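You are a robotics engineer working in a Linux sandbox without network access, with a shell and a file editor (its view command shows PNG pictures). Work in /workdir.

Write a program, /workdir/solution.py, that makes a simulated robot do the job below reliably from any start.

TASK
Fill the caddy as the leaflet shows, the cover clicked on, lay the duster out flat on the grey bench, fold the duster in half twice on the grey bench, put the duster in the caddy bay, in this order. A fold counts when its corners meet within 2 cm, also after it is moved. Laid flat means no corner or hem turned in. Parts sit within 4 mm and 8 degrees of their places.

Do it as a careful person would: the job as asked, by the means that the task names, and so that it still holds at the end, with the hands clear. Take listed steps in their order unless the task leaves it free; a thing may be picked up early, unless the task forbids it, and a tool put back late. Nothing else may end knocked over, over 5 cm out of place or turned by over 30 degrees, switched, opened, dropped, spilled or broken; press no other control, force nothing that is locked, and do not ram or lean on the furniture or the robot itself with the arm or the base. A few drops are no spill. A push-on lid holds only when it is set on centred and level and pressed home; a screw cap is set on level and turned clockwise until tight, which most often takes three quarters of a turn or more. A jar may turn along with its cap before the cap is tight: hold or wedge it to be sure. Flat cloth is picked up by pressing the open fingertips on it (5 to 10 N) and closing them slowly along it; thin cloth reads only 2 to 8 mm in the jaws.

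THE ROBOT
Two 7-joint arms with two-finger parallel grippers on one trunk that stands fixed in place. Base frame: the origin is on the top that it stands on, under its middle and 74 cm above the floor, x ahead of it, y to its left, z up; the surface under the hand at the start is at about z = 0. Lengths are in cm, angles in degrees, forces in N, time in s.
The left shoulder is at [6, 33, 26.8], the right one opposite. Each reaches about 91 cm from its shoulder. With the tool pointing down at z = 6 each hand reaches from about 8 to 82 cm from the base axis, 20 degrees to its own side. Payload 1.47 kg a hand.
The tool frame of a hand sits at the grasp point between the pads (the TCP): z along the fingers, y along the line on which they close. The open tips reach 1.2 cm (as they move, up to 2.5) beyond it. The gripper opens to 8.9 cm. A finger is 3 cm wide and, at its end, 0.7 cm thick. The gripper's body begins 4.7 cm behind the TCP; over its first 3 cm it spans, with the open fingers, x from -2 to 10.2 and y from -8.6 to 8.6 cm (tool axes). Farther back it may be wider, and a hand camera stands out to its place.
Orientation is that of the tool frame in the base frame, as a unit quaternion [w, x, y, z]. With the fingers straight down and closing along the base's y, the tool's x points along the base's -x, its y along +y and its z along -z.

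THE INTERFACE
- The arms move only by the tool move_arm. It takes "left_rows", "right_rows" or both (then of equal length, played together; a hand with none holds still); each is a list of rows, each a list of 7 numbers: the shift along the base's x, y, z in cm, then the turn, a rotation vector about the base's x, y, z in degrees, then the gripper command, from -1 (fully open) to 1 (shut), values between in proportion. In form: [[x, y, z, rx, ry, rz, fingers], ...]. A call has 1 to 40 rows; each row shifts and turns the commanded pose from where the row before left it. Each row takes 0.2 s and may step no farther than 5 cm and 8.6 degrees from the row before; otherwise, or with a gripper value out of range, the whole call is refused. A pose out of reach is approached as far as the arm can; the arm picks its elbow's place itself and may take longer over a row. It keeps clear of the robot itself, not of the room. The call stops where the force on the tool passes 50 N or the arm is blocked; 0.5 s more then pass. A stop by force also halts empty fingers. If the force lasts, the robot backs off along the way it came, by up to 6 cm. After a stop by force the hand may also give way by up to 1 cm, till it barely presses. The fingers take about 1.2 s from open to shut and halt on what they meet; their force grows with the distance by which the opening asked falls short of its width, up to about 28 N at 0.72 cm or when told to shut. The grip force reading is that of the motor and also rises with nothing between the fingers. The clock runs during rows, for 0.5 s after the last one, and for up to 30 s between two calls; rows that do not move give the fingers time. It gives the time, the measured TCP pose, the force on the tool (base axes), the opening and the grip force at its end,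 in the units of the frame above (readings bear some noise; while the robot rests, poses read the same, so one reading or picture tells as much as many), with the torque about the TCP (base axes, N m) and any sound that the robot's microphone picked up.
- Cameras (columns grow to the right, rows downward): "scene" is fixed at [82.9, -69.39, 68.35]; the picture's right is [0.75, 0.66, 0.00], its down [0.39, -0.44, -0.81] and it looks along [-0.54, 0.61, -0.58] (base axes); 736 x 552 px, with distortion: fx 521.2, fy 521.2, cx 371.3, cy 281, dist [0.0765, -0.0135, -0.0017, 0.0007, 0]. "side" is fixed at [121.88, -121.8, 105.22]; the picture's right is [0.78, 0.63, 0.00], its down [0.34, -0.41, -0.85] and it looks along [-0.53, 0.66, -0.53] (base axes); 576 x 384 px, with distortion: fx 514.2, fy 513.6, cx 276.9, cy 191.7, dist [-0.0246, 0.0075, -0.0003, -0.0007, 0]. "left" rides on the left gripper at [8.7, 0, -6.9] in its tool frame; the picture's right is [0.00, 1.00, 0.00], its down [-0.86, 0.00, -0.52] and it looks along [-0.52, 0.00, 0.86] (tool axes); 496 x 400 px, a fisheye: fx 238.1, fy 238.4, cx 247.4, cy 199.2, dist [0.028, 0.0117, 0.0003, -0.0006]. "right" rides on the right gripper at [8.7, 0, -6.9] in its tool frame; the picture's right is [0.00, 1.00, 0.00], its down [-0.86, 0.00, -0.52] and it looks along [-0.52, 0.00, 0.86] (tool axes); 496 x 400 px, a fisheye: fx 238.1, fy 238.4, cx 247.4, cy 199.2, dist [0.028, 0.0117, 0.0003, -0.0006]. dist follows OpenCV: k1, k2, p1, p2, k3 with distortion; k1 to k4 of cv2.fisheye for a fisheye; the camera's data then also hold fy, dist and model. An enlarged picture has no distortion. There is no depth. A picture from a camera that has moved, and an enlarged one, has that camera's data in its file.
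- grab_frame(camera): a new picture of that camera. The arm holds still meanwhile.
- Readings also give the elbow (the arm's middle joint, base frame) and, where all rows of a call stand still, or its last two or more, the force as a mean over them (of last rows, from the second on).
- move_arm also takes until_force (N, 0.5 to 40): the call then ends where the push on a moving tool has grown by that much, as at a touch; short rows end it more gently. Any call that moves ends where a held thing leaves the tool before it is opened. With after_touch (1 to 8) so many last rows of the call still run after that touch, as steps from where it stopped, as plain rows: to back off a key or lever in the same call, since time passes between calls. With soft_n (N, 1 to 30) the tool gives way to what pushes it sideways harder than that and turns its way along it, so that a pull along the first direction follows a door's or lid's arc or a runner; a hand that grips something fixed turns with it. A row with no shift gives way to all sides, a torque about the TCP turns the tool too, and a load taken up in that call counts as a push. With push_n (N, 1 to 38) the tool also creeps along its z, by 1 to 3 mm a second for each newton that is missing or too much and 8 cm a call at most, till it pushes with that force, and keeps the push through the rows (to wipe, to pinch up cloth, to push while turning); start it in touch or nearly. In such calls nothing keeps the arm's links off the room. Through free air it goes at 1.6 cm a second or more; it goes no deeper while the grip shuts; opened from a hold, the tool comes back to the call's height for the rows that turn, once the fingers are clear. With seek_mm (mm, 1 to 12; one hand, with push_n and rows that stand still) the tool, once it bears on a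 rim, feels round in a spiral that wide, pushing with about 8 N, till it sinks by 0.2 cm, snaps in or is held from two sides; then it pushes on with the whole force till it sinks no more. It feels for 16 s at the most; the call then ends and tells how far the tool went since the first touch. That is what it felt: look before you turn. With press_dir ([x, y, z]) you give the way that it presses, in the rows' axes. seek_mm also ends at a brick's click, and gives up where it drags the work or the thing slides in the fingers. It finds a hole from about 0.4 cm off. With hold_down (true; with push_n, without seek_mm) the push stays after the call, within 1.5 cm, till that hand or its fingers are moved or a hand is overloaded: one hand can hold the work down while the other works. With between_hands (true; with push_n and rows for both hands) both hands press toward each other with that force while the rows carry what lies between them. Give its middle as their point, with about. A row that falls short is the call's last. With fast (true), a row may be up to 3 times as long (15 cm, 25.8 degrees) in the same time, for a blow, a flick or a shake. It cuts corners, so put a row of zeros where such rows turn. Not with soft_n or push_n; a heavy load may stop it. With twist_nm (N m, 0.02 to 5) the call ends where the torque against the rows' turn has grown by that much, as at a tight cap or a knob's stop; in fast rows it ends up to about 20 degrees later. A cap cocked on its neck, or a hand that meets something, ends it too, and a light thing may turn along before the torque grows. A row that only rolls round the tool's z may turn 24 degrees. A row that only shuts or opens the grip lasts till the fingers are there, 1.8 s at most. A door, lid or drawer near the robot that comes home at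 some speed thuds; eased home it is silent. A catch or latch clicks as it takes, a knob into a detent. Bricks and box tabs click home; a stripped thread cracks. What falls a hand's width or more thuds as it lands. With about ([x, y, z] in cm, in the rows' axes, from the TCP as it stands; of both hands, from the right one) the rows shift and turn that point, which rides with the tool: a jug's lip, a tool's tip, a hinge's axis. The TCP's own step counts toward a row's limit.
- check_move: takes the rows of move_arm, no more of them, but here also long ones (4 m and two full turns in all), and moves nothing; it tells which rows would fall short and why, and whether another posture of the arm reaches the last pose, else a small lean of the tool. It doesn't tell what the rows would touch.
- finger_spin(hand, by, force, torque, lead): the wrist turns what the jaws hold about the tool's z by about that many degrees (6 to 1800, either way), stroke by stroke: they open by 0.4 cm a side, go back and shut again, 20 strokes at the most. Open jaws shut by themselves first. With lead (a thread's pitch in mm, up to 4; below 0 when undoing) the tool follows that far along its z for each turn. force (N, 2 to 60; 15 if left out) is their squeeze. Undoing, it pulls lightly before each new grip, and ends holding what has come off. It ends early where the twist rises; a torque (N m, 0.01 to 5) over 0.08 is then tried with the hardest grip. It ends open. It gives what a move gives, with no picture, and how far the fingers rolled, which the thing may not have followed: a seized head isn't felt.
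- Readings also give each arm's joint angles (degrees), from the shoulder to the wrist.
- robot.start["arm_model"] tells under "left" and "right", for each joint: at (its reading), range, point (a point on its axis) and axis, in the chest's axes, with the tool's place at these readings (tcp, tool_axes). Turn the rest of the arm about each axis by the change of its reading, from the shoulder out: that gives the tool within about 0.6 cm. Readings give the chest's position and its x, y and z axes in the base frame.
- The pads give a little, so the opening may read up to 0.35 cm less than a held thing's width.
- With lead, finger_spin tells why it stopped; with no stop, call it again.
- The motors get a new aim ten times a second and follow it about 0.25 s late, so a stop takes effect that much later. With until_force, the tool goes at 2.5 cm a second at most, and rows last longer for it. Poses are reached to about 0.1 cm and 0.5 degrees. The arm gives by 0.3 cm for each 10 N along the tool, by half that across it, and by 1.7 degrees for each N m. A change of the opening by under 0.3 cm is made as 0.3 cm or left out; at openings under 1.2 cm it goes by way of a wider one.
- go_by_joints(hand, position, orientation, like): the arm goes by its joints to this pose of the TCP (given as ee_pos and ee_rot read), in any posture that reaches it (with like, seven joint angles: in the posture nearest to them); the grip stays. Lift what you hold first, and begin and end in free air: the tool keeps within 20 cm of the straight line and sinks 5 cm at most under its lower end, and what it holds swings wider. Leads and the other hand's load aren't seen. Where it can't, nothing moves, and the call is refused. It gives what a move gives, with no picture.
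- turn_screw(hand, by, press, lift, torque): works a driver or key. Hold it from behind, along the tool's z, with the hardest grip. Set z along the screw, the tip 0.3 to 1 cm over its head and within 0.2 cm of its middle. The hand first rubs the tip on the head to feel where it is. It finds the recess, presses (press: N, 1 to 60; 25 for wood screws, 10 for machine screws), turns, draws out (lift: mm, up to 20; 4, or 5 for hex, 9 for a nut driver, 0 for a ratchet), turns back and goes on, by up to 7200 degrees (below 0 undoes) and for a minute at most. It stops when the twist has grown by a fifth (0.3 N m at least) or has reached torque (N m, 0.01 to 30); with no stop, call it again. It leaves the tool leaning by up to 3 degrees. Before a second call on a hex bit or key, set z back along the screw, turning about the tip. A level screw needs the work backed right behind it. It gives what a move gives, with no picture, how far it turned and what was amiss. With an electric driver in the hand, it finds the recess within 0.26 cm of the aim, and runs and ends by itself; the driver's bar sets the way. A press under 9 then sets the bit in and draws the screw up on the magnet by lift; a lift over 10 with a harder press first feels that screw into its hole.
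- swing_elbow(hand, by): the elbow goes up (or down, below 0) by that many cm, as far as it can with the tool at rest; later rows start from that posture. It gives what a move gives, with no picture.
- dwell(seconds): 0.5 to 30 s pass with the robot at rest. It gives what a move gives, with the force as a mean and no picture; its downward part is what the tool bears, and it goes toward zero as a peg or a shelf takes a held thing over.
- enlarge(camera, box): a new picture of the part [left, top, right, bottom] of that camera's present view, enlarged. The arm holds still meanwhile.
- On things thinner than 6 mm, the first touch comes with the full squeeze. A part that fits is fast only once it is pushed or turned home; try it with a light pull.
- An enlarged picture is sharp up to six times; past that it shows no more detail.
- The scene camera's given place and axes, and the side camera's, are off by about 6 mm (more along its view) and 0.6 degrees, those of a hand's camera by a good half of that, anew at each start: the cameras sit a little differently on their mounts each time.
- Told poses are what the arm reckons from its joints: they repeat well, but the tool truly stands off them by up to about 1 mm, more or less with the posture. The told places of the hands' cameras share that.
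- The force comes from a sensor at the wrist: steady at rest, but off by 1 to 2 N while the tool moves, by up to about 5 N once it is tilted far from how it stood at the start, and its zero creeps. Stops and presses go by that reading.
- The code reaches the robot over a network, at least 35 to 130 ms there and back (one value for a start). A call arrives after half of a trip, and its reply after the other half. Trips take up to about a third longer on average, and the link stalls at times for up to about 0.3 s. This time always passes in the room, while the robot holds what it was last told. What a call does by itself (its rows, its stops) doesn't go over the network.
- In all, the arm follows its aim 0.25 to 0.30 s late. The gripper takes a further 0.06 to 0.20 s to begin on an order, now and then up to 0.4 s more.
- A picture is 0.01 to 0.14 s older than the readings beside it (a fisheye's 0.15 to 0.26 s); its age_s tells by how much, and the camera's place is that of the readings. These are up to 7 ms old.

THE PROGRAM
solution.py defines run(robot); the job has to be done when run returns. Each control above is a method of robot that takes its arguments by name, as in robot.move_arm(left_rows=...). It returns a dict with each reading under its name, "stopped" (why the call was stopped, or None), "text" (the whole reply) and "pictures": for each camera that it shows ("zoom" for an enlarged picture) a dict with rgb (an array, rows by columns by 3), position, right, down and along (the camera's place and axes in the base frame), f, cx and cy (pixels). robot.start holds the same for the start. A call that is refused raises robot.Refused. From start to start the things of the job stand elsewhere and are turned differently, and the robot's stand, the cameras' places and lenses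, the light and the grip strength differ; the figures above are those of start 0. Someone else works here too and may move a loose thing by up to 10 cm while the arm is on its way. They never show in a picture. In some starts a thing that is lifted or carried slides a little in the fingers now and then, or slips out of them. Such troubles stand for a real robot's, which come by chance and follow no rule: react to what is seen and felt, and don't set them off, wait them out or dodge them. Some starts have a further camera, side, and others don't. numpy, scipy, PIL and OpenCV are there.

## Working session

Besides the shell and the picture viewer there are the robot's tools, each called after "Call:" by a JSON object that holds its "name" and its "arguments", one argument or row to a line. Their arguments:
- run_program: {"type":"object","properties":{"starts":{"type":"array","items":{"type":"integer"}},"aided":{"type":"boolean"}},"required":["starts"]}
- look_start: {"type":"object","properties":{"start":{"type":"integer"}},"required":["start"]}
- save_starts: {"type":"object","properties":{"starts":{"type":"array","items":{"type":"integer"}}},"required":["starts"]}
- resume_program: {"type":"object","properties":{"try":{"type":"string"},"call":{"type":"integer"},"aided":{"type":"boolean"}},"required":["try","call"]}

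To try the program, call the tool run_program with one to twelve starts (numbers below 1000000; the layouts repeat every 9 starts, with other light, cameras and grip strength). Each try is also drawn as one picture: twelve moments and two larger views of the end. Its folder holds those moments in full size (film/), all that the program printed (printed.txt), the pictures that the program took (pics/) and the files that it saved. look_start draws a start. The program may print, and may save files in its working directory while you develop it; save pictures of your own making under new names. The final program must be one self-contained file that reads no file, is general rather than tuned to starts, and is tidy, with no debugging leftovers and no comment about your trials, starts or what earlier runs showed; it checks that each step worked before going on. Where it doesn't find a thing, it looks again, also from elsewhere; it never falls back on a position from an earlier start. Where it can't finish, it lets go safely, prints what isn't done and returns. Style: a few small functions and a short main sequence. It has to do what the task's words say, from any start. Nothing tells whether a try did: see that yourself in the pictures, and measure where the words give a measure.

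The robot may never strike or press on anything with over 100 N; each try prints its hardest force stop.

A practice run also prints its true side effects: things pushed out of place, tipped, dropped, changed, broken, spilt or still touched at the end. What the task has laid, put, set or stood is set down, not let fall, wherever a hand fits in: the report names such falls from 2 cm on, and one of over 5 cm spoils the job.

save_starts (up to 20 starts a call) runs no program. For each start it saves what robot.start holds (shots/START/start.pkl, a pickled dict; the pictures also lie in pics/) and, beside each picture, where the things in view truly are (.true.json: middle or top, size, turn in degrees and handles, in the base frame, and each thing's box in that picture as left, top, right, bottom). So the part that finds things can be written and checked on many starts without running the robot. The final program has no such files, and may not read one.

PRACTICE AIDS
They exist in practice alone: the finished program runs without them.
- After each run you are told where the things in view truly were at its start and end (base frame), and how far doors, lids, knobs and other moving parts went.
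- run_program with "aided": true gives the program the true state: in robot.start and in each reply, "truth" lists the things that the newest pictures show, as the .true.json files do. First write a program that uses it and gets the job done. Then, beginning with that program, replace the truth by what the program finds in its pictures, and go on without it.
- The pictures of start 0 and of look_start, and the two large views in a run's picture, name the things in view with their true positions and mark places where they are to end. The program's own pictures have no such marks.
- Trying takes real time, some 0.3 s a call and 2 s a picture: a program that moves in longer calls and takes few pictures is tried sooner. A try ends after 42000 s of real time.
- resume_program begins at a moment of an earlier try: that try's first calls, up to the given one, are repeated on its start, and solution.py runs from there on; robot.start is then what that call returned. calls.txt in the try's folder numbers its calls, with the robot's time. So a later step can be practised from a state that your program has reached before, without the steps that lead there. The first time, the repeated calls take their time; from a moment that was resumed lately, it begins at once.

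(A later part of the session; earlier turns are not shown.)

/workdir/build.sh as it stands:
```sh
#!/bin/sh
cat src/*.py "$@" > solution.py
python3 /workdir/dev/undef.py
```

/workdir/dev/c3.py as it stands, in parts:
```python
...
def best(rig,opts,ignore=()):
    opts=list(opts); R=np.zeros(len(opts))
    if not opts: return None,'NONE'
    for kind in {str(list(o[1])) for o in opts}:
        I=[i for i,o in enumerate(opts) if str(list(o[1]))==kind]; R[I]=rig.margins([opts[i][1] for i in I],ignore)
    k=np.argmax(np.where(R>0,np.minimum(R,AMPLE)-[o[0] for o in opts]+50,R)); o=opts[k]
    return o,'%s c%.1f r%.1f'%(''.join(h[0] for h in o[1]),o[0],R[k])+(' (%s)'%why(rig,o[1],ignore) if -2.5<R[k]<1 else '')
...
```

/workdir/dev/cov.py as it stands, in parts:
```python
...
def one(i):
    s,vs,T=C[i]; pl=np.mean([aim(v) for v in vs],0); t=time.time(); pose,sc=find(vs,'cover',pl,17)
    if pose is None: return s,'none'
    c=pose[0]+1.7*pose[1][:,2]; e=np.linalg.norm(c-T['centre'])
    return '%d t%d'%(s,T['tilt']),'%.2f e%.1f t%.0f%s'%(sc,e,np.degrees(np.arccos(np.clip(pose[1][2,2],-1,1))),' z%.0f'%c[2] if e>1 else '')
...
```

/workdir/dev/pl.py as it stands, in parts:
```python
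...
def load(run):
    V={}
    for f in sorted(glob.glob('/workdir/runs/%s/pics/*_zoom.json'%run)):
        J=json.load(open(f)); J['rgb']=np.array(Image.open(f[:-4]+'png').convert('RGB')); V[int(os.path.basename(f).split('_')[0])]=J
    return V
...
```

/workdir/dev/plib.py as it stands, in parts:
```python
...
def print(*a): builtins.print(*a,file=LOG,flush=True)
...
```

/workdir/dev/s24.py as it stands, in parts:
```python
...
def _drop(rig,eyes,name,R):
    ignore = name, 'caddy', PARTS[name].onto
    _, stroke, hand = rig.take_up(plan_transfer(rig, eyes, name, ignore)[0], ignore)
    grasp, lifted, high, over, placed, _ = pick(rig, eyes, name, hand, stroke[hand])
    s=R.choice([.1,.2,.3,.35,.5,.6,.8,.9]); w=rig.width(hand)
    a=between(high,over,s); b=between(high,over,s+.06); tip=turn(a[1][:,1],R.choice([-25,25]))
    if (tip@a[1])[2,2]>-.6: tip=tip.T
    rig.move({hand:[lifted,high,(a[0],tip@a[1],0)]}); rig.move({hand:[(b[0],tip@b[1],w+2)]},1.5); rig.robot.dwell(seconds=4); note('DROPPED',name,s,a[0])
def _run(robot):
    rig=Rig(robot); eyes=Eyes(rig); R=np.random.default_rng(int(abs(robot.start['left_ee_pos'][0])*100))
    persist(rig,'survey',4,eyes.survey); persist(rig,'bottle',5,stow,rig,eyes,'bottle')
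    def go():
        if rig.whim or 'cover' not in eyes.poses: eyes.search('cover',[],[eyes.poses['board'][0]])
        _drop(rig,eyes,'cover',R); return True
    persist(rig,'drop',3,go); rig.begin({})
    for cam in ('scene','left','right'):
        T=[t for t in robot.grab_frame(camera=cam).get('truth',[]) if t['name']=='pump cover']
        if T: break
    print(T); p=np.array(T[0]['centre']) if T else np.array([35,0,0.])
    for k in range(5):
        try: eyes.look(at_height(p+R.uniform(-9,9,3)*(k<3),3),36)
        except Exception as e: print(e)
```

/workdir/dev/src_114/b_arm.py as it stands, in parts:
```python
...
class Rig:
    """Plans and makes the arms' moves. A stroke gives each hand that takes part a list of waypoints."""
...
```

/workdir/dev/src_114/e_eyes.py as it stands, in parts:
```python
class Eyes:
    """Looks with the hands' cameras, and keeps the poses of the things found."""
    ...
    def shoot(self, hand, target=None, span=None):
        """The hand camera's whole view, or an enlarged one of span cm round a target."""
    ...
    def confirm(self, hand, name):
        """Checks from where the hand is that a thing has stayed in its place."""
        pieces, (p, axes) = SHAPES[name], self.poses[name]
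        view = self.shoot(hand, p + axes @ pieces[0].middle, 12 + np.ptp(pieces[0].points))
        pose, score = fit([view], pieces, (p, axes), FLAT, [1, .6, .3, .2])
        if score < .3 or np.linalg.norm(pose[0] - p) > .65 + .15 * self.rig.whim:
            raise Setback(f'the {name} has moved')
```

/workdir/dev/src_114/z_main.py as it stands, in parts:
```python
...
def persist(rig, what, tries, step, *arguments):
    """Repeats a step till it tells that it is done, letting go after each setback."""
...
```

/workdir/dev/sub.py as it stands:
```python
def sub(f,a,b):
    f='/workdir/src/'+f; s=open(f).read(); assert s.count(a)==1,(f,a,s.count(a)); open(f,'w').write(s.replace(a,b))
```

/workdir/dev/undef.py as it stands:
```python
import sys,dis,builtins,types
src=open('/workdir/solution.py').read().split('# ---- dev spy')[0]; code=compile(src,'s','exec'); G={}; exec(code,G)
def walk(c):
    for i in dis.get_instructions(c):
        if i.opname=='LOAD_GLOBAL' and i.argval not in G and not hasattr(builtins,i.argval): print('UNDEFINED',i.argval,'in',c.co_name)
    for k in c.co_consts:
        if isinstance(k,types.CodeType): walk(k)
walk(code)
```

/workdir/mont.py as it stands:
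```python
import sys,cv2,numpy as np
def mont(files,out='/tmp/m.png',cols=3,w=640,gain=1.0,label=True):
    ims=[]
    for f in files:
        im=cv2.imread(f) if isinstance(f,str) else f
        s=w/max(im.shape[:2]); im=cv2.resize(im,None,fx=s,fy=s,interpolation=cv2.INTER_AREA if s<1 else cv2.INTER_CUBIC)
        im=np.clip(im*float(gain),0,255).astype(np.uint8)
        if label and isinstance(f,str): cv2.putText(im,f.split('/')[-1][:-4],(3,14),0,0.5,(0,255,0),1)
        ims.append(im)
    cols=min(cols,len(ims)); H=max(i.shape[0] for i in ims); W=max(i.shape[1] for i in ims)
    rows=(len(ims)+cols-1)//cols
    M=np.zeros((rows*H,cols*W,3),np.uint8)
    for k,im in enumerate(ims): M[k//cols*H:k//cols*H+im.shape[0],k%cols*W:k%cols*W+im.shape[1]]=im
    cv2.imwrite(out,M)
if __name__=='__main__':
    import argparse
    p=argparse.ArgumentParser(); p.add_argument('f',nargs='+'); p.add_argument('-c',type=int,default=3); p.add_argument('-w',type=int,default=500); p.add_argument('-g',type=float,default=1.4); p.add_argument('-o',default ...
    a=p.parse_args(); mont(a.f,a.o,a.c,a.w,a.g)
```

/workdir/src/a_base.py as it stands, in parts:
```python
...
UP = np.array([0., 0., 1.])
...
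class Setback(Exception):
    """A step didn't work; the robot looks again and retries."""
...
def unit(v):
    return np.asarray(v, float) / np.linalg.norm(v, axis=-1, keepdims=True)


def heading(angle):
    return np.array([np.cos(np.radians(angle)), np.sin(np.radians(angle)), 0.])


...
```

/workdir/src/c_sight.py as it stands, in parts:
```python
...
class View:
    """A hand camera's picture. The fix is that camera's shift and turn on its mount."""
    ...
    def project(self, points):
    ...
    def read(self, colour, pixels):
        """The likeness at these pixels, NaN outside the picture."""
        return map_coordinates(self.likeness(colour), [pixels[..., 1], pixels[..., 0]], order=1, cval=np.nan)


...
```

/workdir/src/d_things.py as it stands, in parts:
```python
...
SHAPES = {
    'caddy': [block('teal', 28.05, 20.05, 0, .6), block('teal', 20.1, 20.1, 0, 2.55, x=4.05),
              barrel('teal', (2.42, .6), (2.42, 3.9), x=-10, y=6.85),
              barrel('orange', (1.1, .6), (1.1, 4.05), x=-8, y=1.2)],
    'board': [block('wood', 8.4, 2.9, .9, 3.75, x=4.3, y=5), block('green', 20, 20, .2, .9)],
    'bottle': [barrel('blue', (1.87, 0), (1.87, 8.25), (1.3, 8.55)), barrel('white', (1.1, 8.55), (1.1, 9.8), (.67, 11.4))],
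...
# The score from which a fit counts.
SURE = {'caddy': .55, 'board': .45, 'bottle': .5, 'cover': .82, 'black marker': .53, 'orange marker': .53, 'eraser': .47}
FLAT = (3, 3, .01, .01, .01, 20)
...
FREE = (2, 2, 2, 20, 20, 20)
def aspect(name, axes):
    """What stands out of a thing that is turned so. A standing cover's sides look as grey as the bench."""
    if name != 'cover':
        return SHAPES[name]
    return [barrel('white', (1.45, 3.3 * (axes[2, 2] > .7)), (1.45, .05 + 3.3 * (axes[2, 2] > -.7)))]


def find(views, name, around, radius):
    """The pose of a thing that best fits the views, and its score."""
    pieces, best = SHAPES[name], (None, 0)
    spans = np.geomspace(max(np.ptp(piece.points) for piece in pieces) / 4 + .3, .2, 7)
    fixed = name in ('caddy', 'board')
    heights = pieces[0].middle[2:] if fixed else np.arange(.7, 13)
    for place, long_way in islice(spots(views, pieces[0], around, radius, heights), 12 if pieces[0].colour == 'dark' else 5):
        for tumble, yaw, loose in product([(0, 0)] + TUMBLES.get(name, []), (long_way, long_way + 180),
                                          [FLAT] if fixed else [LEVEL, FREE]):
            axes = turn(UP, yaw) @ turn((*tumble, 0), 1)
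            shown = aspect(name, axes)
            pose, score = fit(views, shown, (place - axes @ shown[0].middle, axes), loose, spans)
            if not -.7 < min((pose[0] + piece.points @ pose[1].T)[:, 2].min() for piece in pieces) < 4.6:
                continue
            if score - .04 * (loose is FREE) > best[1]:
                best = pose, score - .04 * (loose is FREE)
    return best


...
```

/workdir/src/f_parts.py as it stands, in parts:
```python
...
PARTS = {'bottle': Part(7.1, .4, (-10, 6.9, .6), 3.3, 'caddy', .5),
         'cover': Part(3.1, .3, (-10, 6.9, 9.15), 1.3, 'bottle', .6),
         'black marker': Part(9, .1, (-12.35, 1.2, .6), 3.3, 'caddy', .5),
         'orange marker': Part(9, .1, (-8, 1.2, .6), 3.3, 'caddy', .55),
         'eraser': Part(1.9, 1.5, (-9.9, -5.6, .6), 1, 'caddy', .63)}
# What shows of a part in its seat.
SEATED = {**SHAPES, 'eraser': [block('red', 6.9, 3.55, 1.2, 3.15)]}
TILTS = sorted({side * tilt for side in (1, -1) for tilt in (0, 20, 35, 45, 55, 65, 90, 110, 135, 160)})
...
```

```bash
cd /workdir && diff dev/src_114/d_things.py src/d_things.py; diff dev/src_114/e_eyes.py src/e_eyes.py; diff dev/src_114/f_parts.py src/f_parts.py; ls runs | tail -50; nproc
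```

```text
16c16
<     'cover': [barrel('white', (1.45, 3.3), (1.45, 3.35))],
---
>     'cover': [barrel('white or hollow', (1.45, 0), (1.45, 3.35))],
23c23
<            'eraser': [(90, 0), (180, 0), (0, 90)]}
---
>            'eraser': [(90, 0), (180, 0), (0, 90)], 'cover': [(0, 90), (78, 45), (78, -45)]}
30a31,37
> def aspect(name, axes):
>     """What stands out of a thing that is turned so. A standing cover's sides look as grey as the bench."""
>     if name != 'cover':
>         return SHAPES[name]
>     return [barrel('white', (1.45, 3.3 * (axes[2, 2] > .7)), (1.45, .05 + 3.3 * (axes[2, 2] > -.7)))]
> 
> 
41,42c48,50
<             pose, score = fit(views, pieces, (place - axes @ pieces[0].middle, axes), loose, spans)
<             if min((pose[0] + piece.points @ pose[1].T)[:, 2].min() for piece in pieces) < -.7:
---
>             shown = aspect(name, axes)
>             pose, score = fit(views, shown, (place - axes @ shown[0].middle, axes), loose, spans)
>             if not -.7 < min((pose[0] + piece.points @ pose[1].T)[:, 2].min() for piece in pieces) < 4.6:
65c65,66
<         feet = np.array([lifted, high, at_height(goal[0] + goal[1] @ tcp, high[2])]) - (pose[1] @ tcp if upright else hanging * UP)
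---
>         feet = np.array([lifted, high, at_height(goal[0] + goal[1] @ tcp, high[2])])
>         feet -= pose[1] @ tcp if upright else hanging * UP
100_start263
100_start264
101_start247
102_start247
103_start247
104_start255
105_start255
106_start255
107_start255
108_start247
109_start255
110_start255
111_start255
112_start247
113_start247
114_start265
114_start266
114_start267
114_start268
114_start269
114_start270
114_start271
114_start272
114_start273
114_start274
114_start275
114_start276
115_start268
116_start277
116_start278
116_start279
116_start280
116_start281
116_start282
116_start283
116_start284
116_start285
116_start286
116_start290
116_start291
117_start0
117_start1
117_start10
117_start2
117_start4
117_start5
117_start6
117_start7
117_start8
117_start9
2
```

```bash
cd /workdir && cat dev/pl.py && cat > /tmp/e.py <<'EOF'
exec(open('dev/sub.py').read())
sub('d_things.py',"""def find(views, name, around, radius):""",'''def mouth_down(views, pose, score):
    """A fit of the cover, turned end for end if its hollow shows at the wrong one. It counts only if a view shows an end."""
    p, axes = pose
    faces, view = max(((unit(view.origin - p) @ axes[:, 2], view) for view in views), key=lambda pair: abs(pair[0]))
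    rings = np.multiply.outer(np.arange(0, 1.5, .1), [heading(a) for a in range(0, 360, 10)]) + 3.35 * (faces > 0) * UP
    shade = view.read('light', view.project(p + rings @ axes.T))
    hollow = np.percentile(shade[10:].max(0) - shade[:9].mean(0), 35) > .14
    if hollow == (faces > 0):
        pose = p + 3.35 * axes[:, 2], axes * (1, -1, -1)
    return pose, score * (abs(faces) > .3)


def find(views, name, around, radius):''')
sub('d_things.py',"""                best = pose, score - .04 * (loose is FREE)
    return best
""","""                best = pose, score - .04 * (loose is FREE)
    return mouth_down(views, *best) if name == 'cover' and best[1] else best
""")
sub('d_things.py',"'cover': .82,","'cover': .71,")
sub('e_eyes.py',"""        pieces, (p, axes) = SHAPES[name], self.poses[name]
        view = self.shoot(""","""        p, axes = self.poses[name]
        pieces = aspect(name, axes)
        view = self.shoot(""")
sub('f_parts.py',"SEATED = {**SHAPES, 'eraser'","SEATED = {**SHAPES, 'cover': aspect('cover', np.eye(3)), 'eraser'")
EOF
python3 /tmp/e.py && ./build.sh && python3 dev/cov.py
```

```text
# load the pictures of a plain run as Views: V[number]
exec(open('/workdir/dev/vload.py').read())
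import json,os
from PIL import Image
def load(run):
    V={}
    for f in sorted(glob.glob('/workdir/runs/%s/pics/*_zoom.json'%run)):
        J=json.load(open(f)); J['rgb']=np.array(Image.open(f[:-4]+'png').convert('RGB')); V[int(os.path.basename(f).split('_')[0])]=J
    return V
def W(J): return View(J,'left',np.zeros(6))
def crop(J,p,r=4,size=200,tag=''):
    v=W(J); c=v.project(np.array(p,float)); h=J['f']*r/np.linalg.norm(p-v.origin)
    if not(0<c[0]<J['rgb'].shape[1] and 0<c[1]<J['rgb'].shape[0]) or v.local(np.array(p,float))[2]<0: return None
    im=cv2.resize(cv2.getRectSubPix(J['rgb'],(int(2*h),int(2*h)),tuple(c)),(size,size),interpolation=cv2.INTER_CUBIC)[...,::-1].copy()
    cv2.putText(im,str(tag),(3,14),0,.5,(0,255,0)); return im

 0 t0: 0.94 e0.1 t0 | 0.00 e14.0 t90 z1 | 0.95 e0.3 t0 | 0.95 e0.1 t0 | 0.96 e0.1 t0 | 
 1 t0: 0.93 e0.1 t0 | 0.98 e0.1 t0 | 0.95 e0.3 t0 | 0.98 e0.0 t0 | 0.95 e0.2 t0 | 
 2 t90: 0.93 e0.1 t90 | 0.85 e0.1 t90 | 0.93 e0.1 t90 | 0.93 e0.1 t90 | 0.84 e0.1 t90 | 
 4 t90: 0.31 e24.8 t90 z2 | 0.82 e0.1 t90 | 0.00 e0.3 t90 | 0.53 e22.9 t0 z2 | 0.00 e16.9 t90 z1 | 
 5 t-1: 0.44 e114.5 t90 z3 | 0.38 e115.0 t0 z6 | 0.45 e113.4 t90 z3 | 0.49 e112.8 t90 z1 | 0.45 e124.1 t90 z1 | 
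 6 t90: 0.00 e1.0 t103 z2 | 0.78 e0.3 t90 | 0.82 e0.3 t90 | 0.00 e0.3 t90 | 0.00 e0.2 t90 | 
 7 t-1: 0.41 e130.4 t0 z2 | 0.00 e118.7 t90 z1 | 0.45 e113.2 t90 z2 | 0.49 e112.8 t90 z1 | 0.41 e124.4 t90 z6 | 
 8 t90: 0.87 e0.1 t90 | 0.79 e0.1 t90 | 0.40 e18.0 t90 z1 | 0.73 e0.1 t90 | 0.78 e0.1 t90 | 
 9 t90: 0.76 e0.1 t90 | 0.78 e0.1 t90 | 0.00 e0.1 t90 | 0.39 e19.5 t90 z3 | 0.74 e0.0 t90 | 
 10 t180: 0.84 e0.2 t180 | 0.61 e4.6 t0 z6 | 0.91 e0.3 t180 | 0.85 e0.1 t180 | 0.89 e0.1 t180 | 
 284 t180: 0.74 e0.7 t180 | 0.30 e8.5 t90 z1 | 0.45 e44.0 t90 z4 | 0.62 e1.7 t0 z3 | 0.00 e65.8 t90 z2 | 0.65 e42.6 t90 z1 | 
 999 t180: 0.00 e44.6 t90 z3 | 0.00 e44.9 t90 z4 | 0.41 e59.1 t0 z2 | 0.57 e39.5 t90 z3 | 21.03327178955078
```

```bash
cd /workdir && cat dev/vload.py; ls runs/*/views.pkl | wc -l; ls runs/*/views.pkl | cut -d/ -f2 | cut -d_ -f1 | uniq -c | tr '\n' ' '; grep -h "find cover" runs/114_*/log.txt; df -h . | tail -1
```

```text
import pickle,glob,sys,time
sys.path.insert(0,'/workdir')
from mont import mont
for f in sorted(glob.glob('/workdir/src/*.py')): exec(open(f).read())
np.set_printoptions(precision=2,suppress=True,linewidth=200)
def data():
    for f in sorted(glob.glob('/workdir/runs/036*/views.pkl')): yield f.split('/')[-2][-2:],pickle.load(open(f,'rb'))
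236
      1 020       1 035       9 036       3 037       2 039       2 040       1 047       1 051       1 052       1 053       1 054      12 056      12 057      12 058      12 059      12 060      12 061      12 062      12 063       1 064       1 065       1 066       1 067       1 068      12 069       1 070       1 071       1 072       1 073       1 074       1 075       1 076       1 077       1 078       1 079       1 080       1 081       1 082       1 083       1 084       1 085       1 086       1 087       1 088       1 089       1 090       1 091      12 092       1 093       1 094       1 095       1 096       1 097       1 098      12 099      12 100       1 101       1 102       1 103       1 104       1 105       1 106       1 107       1 108       1 109       1 110       1 111       1 112       1 113      12 114       1 115      10 117 [91 #52] find cover [ 40.33 -37.22   0.5 ] yaw 71 up 1.00 0.97
[158 #81] find cover [31.46 41.05  8.16] yaw 1 up 1.00 0.46
[169 #86] find cover [ 40.44 -37.18   0.72] yaw -48 up 1.00 0.99
[182 #93] find cover [ 40.36 -37.42   0.35] yaw -80 up 1.00 1.00
[95 #50] find cover [ 41.94 -35.24   1.12] yaw -102 up 1.00 0.98
[95 #51] find cover [ 41.27 -35.34   0.74] yaw 58 up 1.00 0.99
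[97 #49] find cover [ 42.07 -32.23   1.01] yaw 56 up 1.00 0.97
[90 #52] find cover [ 39.75 -23.47   0.58] yaw 65 up 1.00 0.98
[94 #50] find cover [ 43.25 -34.04   0.8 ] yaw 59 up 1.00 0.97
[97 #50] find cover [ 40.6  -29.74   0.89] yaw -102 up 1.00 0.96
[163 #79] find cover [ 40.66 -29.56   0.94] yaw 88 up 1.00 1.00
[83 #48] find cover [ 13.96 -23.95   0.72] yaw -144 up 1.00 0.96
[103 #54] find cover [ 11.17 -21.43   0.87] yaw 93 up 1.00 1.00
[97 #50] find cover [ 40.45 -37.1    1.06] yaw 55 up 1.00 0.97
[95 #50] find cover [ 41.94 -35.5    0.67] yaw 51 up 1.00 0.98
[97 #50] find cover [ 41.22 -35.28   0.93] yaw 78 up 1.00 0.99
/dev/vda        252G   18G   64G  23% /
```

```bash
cd /workdir && cat > dev/cov2.py <<'EOF'
exec(open('/workdir/dev/pl.py').read())
import re
from multiprocessing import Pool
def aim(v):
    J=v.picture; ray=v.axes.T@np.array([(J['rgb'].shape[1]/2-J['cx'])/J['f'],(J['rgb'].shape[0]/2-J['cy'])/J['f'],1]); return v.origin+ray*(3-v.origin[2])/ray[2]
_md=mouth_down; H=[0]
def mouth_down(views,pose,score):
    p,axes=pose
    faces, view = max(((unit(view.origin - p) @ axes[:, 2], view) for view in views), key=lambda pair: abs(pair[0]))
    rings = np.multiply.outer(np.arange(0, 1.5, .1), [heading(a) for a in range(0, 360, 10)]) + 3.35 * (faces > 0) * UP
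    shade = view.read('light', view.project(p + rings @ axes.T))
    H[0] = np.percentile(shade[10:].max(0) - shade[:9].mean(0), 35)
    return _md(views,pose,score)
def one(d):
    out=[]
    try: D=pickle.load(open(d+'/views.pkl','rb'))
    except Exception: return out
    for l in open(d+'/log.txt'):
        m=re.match(r'\[\d+ #(\d+)\] find cover \[(.*?)\].* ([\d.]+)$',l.strip())
        if not m: continue
        vs=[v for v in D if v['n']<=int(m[1])][-2:]
        V=[View(v['pic'],v['hand'],v['fix']) for v in vs]
        pose,sc=find(V,'cover',np.mean([aim(v) for v in V],0),17)
        old=np.array(m[2].split(),float)
        out.append((d.split('/')[-1],int(m[1]),float(m[3]),sc,np.linalg.norm(pose[0]-old) if pose else -1,pose[1][2,2] if pose else 0,H[0]))
    return out
if __name__=='__main__':
    R=sum(Pool(2).map(one,[d for k in ('058','059','060','061','062','063','069','092','099','100','114') for d in sorted(glob.glob('/workdir/runs/%s_*'%k))]),[])
    print(len(R))
    for r in R:
        if not(r[2]>.82 and r[3]>.82 and r[4]<.25 and r[5]>.98 and r[6]<.05): print(r[0],r[1],'old %.2f new %.2f d %.2f up %.2f hollow %.2f'%r[2:])
EOF
time python3 dev/cov2.py
```

```text
161
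069_start203 97 old 0.44 new 0.35 d 23.62 up -0.00 hollow 0.08
069_start203 122 old 0.45 new 0.41 d 8.47 up 0.00 hollow -0.00
092_start219 54 old 0.99 new 0.99 d 0.02 up 1.00 hollow 0.05
099_start237 54 old 1.00 new 1.00 d 0.01 up 1.00 hollow 0.06
114_start265 81 old 0.46 new 0.23 d 19.56 up 0.18 hollow -0.02
real	1m9.769s
user	1m46.424s
sys	0m4.534s
```

```bash
cd /workdir && python3 - <<'EOF'
s=open('dev/s24.py').read()
s=s[:s.index('def _run(robot):')]
s+='''
_WHICH=['cover']
_transfer=transfer; _DONE=set(); _R=[]
def transfer(rig,eyes,name):
    if name in _WHICH and name not in _DONE:
        _drop(rig,eyes,name,_R[0]); _DONE.add(name); raise Setback('practice drop')
    _transfer(rig,eyes,name)
def _run(robot):
    rig=Rig(robot); eyes=Eyes(rig); _R.append(np.random.default_rng(int(abs(robot.start['left_ee_pos'][0])*100)))
    persist(rig,'survey',4,eyes.survey)
    for name in list(PARTS)[:max(map(list(PARTS).index,_WHICH))+1]:
        if not persist(rig,name,8,stow,rig,eyes,name): print('FAILED',name); return
    print('OK')
'''
open('dev/s25.py','w').write(s)
EOF
./build.sh dev/spy.py dev/s25.py; grep -h DROPPED runs/117_start{5,7}/log.txt
```

```text
[181 #90] DROPPED cover 0.3 [ 38.54 -17.36  18.15]
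[165 #88] DROPPED cover 0.2 [ 39.76 -20.74  18.22]
```

Call:
{"name": "run_program", "arguments": {
  "starts": [2,4,6,8,9,10],
  "aided": true
}}

```text
start 2: the program ran to its end; ended at 681 s after 304 calls; force stops 0; side effects: none; picture: runs/118_start2/film.png
truly, at the start (base frame, cm): pump bottle middle [6.8, -17.0, 6.6], turned 52.0 degrees; slim black marker middle [14.2, -7.5, 6.9], turned 52.0 degrees; slim orange marker middle [10.8, -11.9, 6.9], turned 52.0 degrees; red eraser middle [20.2, -16.1, 2.5], turned 52.0 degrees; pump cover middle [14.0, -23.9, 2.6], turned 52.0 degrees; duster middle [28.4, 10.9, 2.0], its own corners [[37.9, 8.1, 0.3], [30.5, 1.3, 0.4], [17.4, 13.6, 0.3], [36.1, 20.4, 0.6]], 29% lying open; grey bench top [14.6, 18.0, 0.0], turned -135.0 degrees; caddy bay top [61.2, 29.3, 0.6], turned 45.0 degrees; cleaning caddy middle [58.4, 26.5, 2.0], turned 45.0 degrees; small parts board middle [13.8, -16.1, 1.9], turned 52.0 degrees
truly, at the end (base frame, cm): pump bottle middle [60.3, 30.2, 2.5], turned 108.0 degrees; slim black marker middle [14.2, -7.5, 6.9], turned 52.0 degrees; slim orange marker middle [10.8, -11.9, 6.9], turned 52.0 degrees; red eraser middle [20.2, -16.1, 2.5], turned 52.0 degrees; pump cover middle [46.6, 23.6, 2.3], turned 29.0 degrees; duster middle [28.5, 10.9, 2.0], its own corners [[38.0, 8.0, 0.3], [30.5, 1.3, 0.4], [17.4, 13.6, 0.3], [36.1, 20.4, 0.5]], 29% lying open; grey bench top [14.6, 18.0, 0.0], turned -135.0 degrees; caddy bay top [61.1, 29.1, 0.6], turned 47.0 degrees; cleaning caddy middle [58.4, 26.2, 2.0], turned 47.0 degrees
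Setback (cover): practice drop
Setback (cover): the cover is not in its seat
Setback (cover): the cover needs another grip
Setback (cover): the cover is not in its seat
Setback (cover): no safe way to take the cover
Setback (cover): no safe way to take the cover
Setback (cover): the cover is not in the fingers
Setback (cover): no safe way to take the cover
FAILED cover

start 4: the program ran to its end; ended at 1522 s after 689 calls; force stops 0; side effects: cc lid on the floor; picture: runs/118_start4/film.png
truly, at the start (base frame, cm): pump bottle middle [30.5, -35.4, 6.6], turned 86.0 degrees; slim black marker middle [31.3, -23.5, 6.9], turned 86.0 degrees; slim orange marker middle [30.9, -28.9, 6.9], turned 86.0 degrees; red eraser middle [41.1, -27.1, 2.5], turned 86.0 degrees; pump cover middle [40.4, -37.1, 2.6], turned 86.0 degrees; duster middle [27.4, 2.8, 2.0], its own corners [[36.1, 7.5, 0.3], [35.7, -2.5, 0.4], [17.6, -3.1, 0.3], [26.1, 14.9, 0.6]], 29% lying open; grey bench top [12.6, -2.0, 0.0], turned -90.0 degrees; caddy bay top [37.6, 39.0, 0.6], turned 90.0 degrees; small parts board middle [35.8, -30.8, 1.9], turned 86.0 degrees; cleaning caddy middle [37.6, 35.0, 2.0], turned 90.0 degrees
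truly, at the end (base frame, cm): pump bottle middle [30.7, 25.4, 6.3], turned 101.0 degrees; slim black marker middle [31.3, -23.5, 6.9], turned 86.0 degrees; slim orange marker middle [30.9, -28.9, 6.9], turned 86.0 degrees; red eraser middle [41.1, -27.1, 2.5], turned 86.0 degrees; pump cover middle [199.0, 66.7, -72.5], turned 81.0 degrees; duster middle [27.4, 2.8, 2.0], its own corners [[36.1, 7.5, 0.3], [35.7, -2.5, 0.4], [17.6, -3.1, 0.3], [26.1, 14.9, 0.6]], 29% lying open; grey bench top [12.6, -2.0, 0.0], turned -90.0 degrees; caddy bay top [37.9, 39.2, 0.6], turned 88.0 degrees; cleaning caddy middle [37.8, 35.2, 2.0], turned 88.0 degrees; board eraser middle [68.0, 64.6, 25.9], turned 0.0 degrees
Setback (cover): out of reach
Setback (cover): no safe way to take the cover
Setback (cover): the fingers met something above the cover
Setback (cover): practice drop
Setback (cover): no safe way to take the cover
Setback (cover): the fingers met something above the cover
Setback (cover): the cover is not in the fingers
Setback (cover): the cover has moved
FAILED cover

start 6: the program ran to its end; ended at 670 s after 293 calls; force stops 0; side effects: none; picture: runs/118_start6/film.png
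truly, at the start (base frame, cm): pump bottle middle [31.4, -32.9, 6.6], turned 83.0 degrees; slim black marker middle [32.9, -21.0, 6.9], turned 83.0 degrees; slim orange marker middle [32.2, -26.5, 6.9], turned 83.0 degrees; red eraser middle [42.5, -25.3, 2.5], turned 83.0 degrees; pump cover middle [41.2, -35.2, 2.6], turned 83.0 degrees; duster middle [27.4, 2.8, 2.0], its own corners [[36.1, 7.5, 0.3], [35.7, -2.5, 0.4], [17.6, -3.1, 0.3], [26.1, 14.9, 0.6]], 29% lying open; grey bench top [12.6, -2.0, 0.0], turned -90.0 degrees; caddy bay top [37.6, 39.0, 0.6], turned 90.0 degrees; small parts board middle [37.0, -28.6, 1.9], turned 83.0 degrees; cleaning caddy middle [37.6, 35.0, 2.0], turned 90.0 degrees
truly, at the end (base frame, cm): pump bottle middle [32.7, 25.0, 6.3], turned 83.0 degrees; slim black marker middle [32.9, -21.0, 6.9], turned 83.0 degrees; slim orange marker middle [32.2, -26.5, 6.9], turned 83.0 degrees; red eraser middle [42.5, -25.3, 2.5], turned 83.0 degrees; pump cover middle [32.7, 25.0, 10.8], turned 83.0 degrees; duster middle [27.4, 2.8, 2.0], its own corners [[36.1, 7.5, 0.3], [35.7, -2.5, 0.4], [17.6, -3.1, 0.3], [26.1, 14.9, 0.6]], 29% lying open; grey bench top [12.6, -2.0, 0.0], turned -90.0 degrees; caddy bay top [39.0, 39.2, 0.6], turned 92.0 degrees; cleaning caddy middle [39.2, 35.2, 2.0], turned 92.0 degrees; board eraser middle [68.0, 64.6, 25.9], turned 0.0 degrees
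Setback (cover): the cover has moved
Setback (cover): practice drop
Setback (cover): the cover does not go in
Setback (cover): the cover does not go in
OK

start 8: the program ran to its end; ended at 574 s after 279 calls; force stops 0; side effects: none; picture: runs/118_start8/film.png
truly, at the start (base frame, cm): pump bottle middle [30.0, -21.3, 6.6], turned 84.0 degrees; slim black marker middle [31.3, -9.4, 6.9], turned 84.0 degrees; slim orange marker middle [30.7, -14.8, 6.9], turned 84.0 degrees; red eraser middle [40.9, -13.5, 2.5], turned 84.0 degrees; pump cover middle [39.8, -23.4, 2.6], turned 84.0 degrees; duster middle [27.4, 12.8, 2.0], its own corners [[36.1, 17.5, 0.3], [35.7, 7.5, 0.4], [17.7, 6.9, 0.3], [26.1, 24.9, 0.6]], 29% lying open; grey bench top [12.6, 8.0, 0.0], turned -90.0 degrees; caddy bay top [37.6, 49.0, 0.6], turned 90.0 degrees; small parts board middle [35.5, -16.9, 1.9], turned 84.0 degrees; cleaning caddy middle [37.6, 45.0, 2.0], turned 90.0 degrees
truly, at the end (base frame, cm): pump bottle middle [30.6, 35.1, 6.3], turned 64.0 degrees; slim black marker middle [31.3, -9.4, 6.9], turned 84.0 degrees; slim orange marker middle [30.7, -14.8, 6.9], turned 84.0 degrees; red eraser middle [40.9, -13.5, 2.5], turned 84.0 degrees; pump cover middle [30.6, 35.1, 10.8], turned -110.0 degrees; duster middle [27.3, 12.8, 1.9], its own corners [[36.3, 17.5, 0.3], [35.7, 7.4, 0.4], [17.7, 6.7, 0.3], [26.1, 25.0, 0.5]], 30% lying open; grey bench top [12.6, 8.0, 0.0], turned -90.0 degrees; caddy bay top [37.5, 49.1, 0.6], turned 90.0 degrees; cleaning caddy middle [37.5, 45.1, 2.0], turned 90.0 degrees
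Setback (bottle): it slipped out of the fingers
Setback (cover): the cover is not in the fingers
Setback (cover): practice drop
Setback (cover): no safe way to take the cover
Setback (cover): no safe way to take the cover
OK

start 9: the program ran to its end; ended at 2019 s after 882 calls; force stops 0; side effects: cc lid on the floor; picture: runs/118_start9/film.png
truly, at the start (base frame, cm): pump bottle middle [33.5, -36.5, 6.6], turned 111.0 degrees; slim black marker middle [29.2, -25.3, 6.9], turned 111.0 degrees; slim orange marker middle [31.2, -30.4, 6.9], turned 111.0 degrees; red eraser middle [39.7, -24.6, 2.5], turned 111.0 degrees; pump cover middle [43.2, -33.9, 2.6], turned 111.0 degrees; duster middle [27.4, 2.8, 2.0], its own corners [[36.1, 7.5, 0.3], [35.7, -2.5, 0.4], [17.6, -3.1, 0.3], [26.1, 14.9, 0.6]], 29% lying open; grey bench top [12.6, -2.0, 0.0], turned -90.0 degrees; caddy bay top [37.6, 39.0, 0.6], turned 90.0 degrees; small parts board middle [36.4, -30.1, 1.9], turned 111.0 degrees; cleaning caddy middle [37.6, 35.0, 2.0], turned 90.0 degrees
truly, at the end (base frame, cm): pump bottle middle [30.6, 25.1, 6.3], turned 108.0 degrees; slim black marker middle [29.2, -25.3, 6.9], turned 111.0 degrees; slim orange marker middle [31.2, -30.4, 6.9], turned 111.0 degrees; red eraser middle [39.7, -24.6, 2.5], turned 111.0 degrees; pump cover middle [71.6, 2.6, -72.5], turned -33.0 degrees; duster middle [27.4, 2.8, 2.0], its own corners [[36.1, 7.5, 0.3], [35.7, -2.7, 0.4], [17.6, -3.1, 0.3], [26.1, 14.9, 0.6]], 29% lying open; grey bench top [12.6, -2.0, 0.0], turned -90.0 degrees; caddy bay top [37.5, 39.0, 0.6], turned 90.0 degrees; board eraser middle [68.0, 64.6, 25.9], turned 0.0 degrees; cleaning caddy middle [37.5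, 35.0, 2.0], turned 90.0 degrees
Setback (cover): practice drop
Setback (cover): no safe way for the arms
Setback (cover): the cover is not to be found
Setback (cover): the cover is not to be found
Setback (cover): the cover has moved
Setback (cover): the cover is not to be found
Setback (cover): no safe way to take the cover
Setback (cover): no safe way to take the cover
FAILED cover

start 10: the program ran to its end; ended at 1753 s after 802 calls; force stops 0; side effects: cc lid on the floor; picture: runs/118_start10/film.png
truly, at the start (base frame, cm): pump bottle middle [30.6, -30.1, 6.6], turned 98.0 degrees; slim black marker middle [28.9, -18.2, 6.9], turned 98.0 degrees; slim orange marker middle [29.7, -23.7, 6.9], turned 98.0 degrees; red eraser middle [39.3, -19.8, 2.5], turned 98.0 degrees; pump cover middle [40.6, -29.8, 2.6], turned 98.0 degrees; duster middle [27.4, 2.8, 2.0], its own corners [[36.1, 7.5, 0.3], [35.7, -2.5, 0.4], [17.6, -3.1, 0.3], [26.1, 14.9, 0.6]], 29% lying open; grey bench top [12.6, -2.0, 0.0], turned -90.0 degrees; caddy bay top [37.6, 39.0, 0.6], turned 90.0 degrees; small parts board middle [34.8, -24.5, 1.9], turned 98.0 degrees; cleaning caddy middle [37.6, 35.0, 2.0], turned 90.0 degrees
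truly, at the end (base frame, cm): pump bottle middle [30.9, 24.5, 6.3], turned 101.0 degrees; slim black marker middle [28.9, -18.2, 6.9], turned 98.0 degrees; slim orange marker middle [29.7, -23.6, 6.9], turned 99.0 degrees; red eraser middle [39.2, -19.8, 2.5], turned 98.0 degrees; pump cover middle [94.0, 66.6, -72.6], turned 65.0 degrees; duster middle [27.4, 2.8, 2.0], its own corners [[36.1, 7.5, 0.3], [35.7, -2.5, 0.4], [17.6, -3.1, 0.3], [26.1, 14.9, 0.6]], 29% lying open; grey bench top [12.6, -2.0, 0.0], turned -90.0 degrees; caddy bay top [37.6, 38.6, 0.6], turned 90.0 degrees; cleaning caddy middle [37.6, 34.6, 2.0], turned 90.0 degrees
Setback (cover): practice drop
Setback (cover): the cover is not to be found
Setback (cover): no safe way to take the cover
Setback (cover): no safe way to take the cover
Setback (cover): the fingers met something above the cover
Setback (cover): the fingers met something above the cover
Setback (cover): the cover is not to be found
Setback (cover): the cover is not in the fingers
FAILED cover
```

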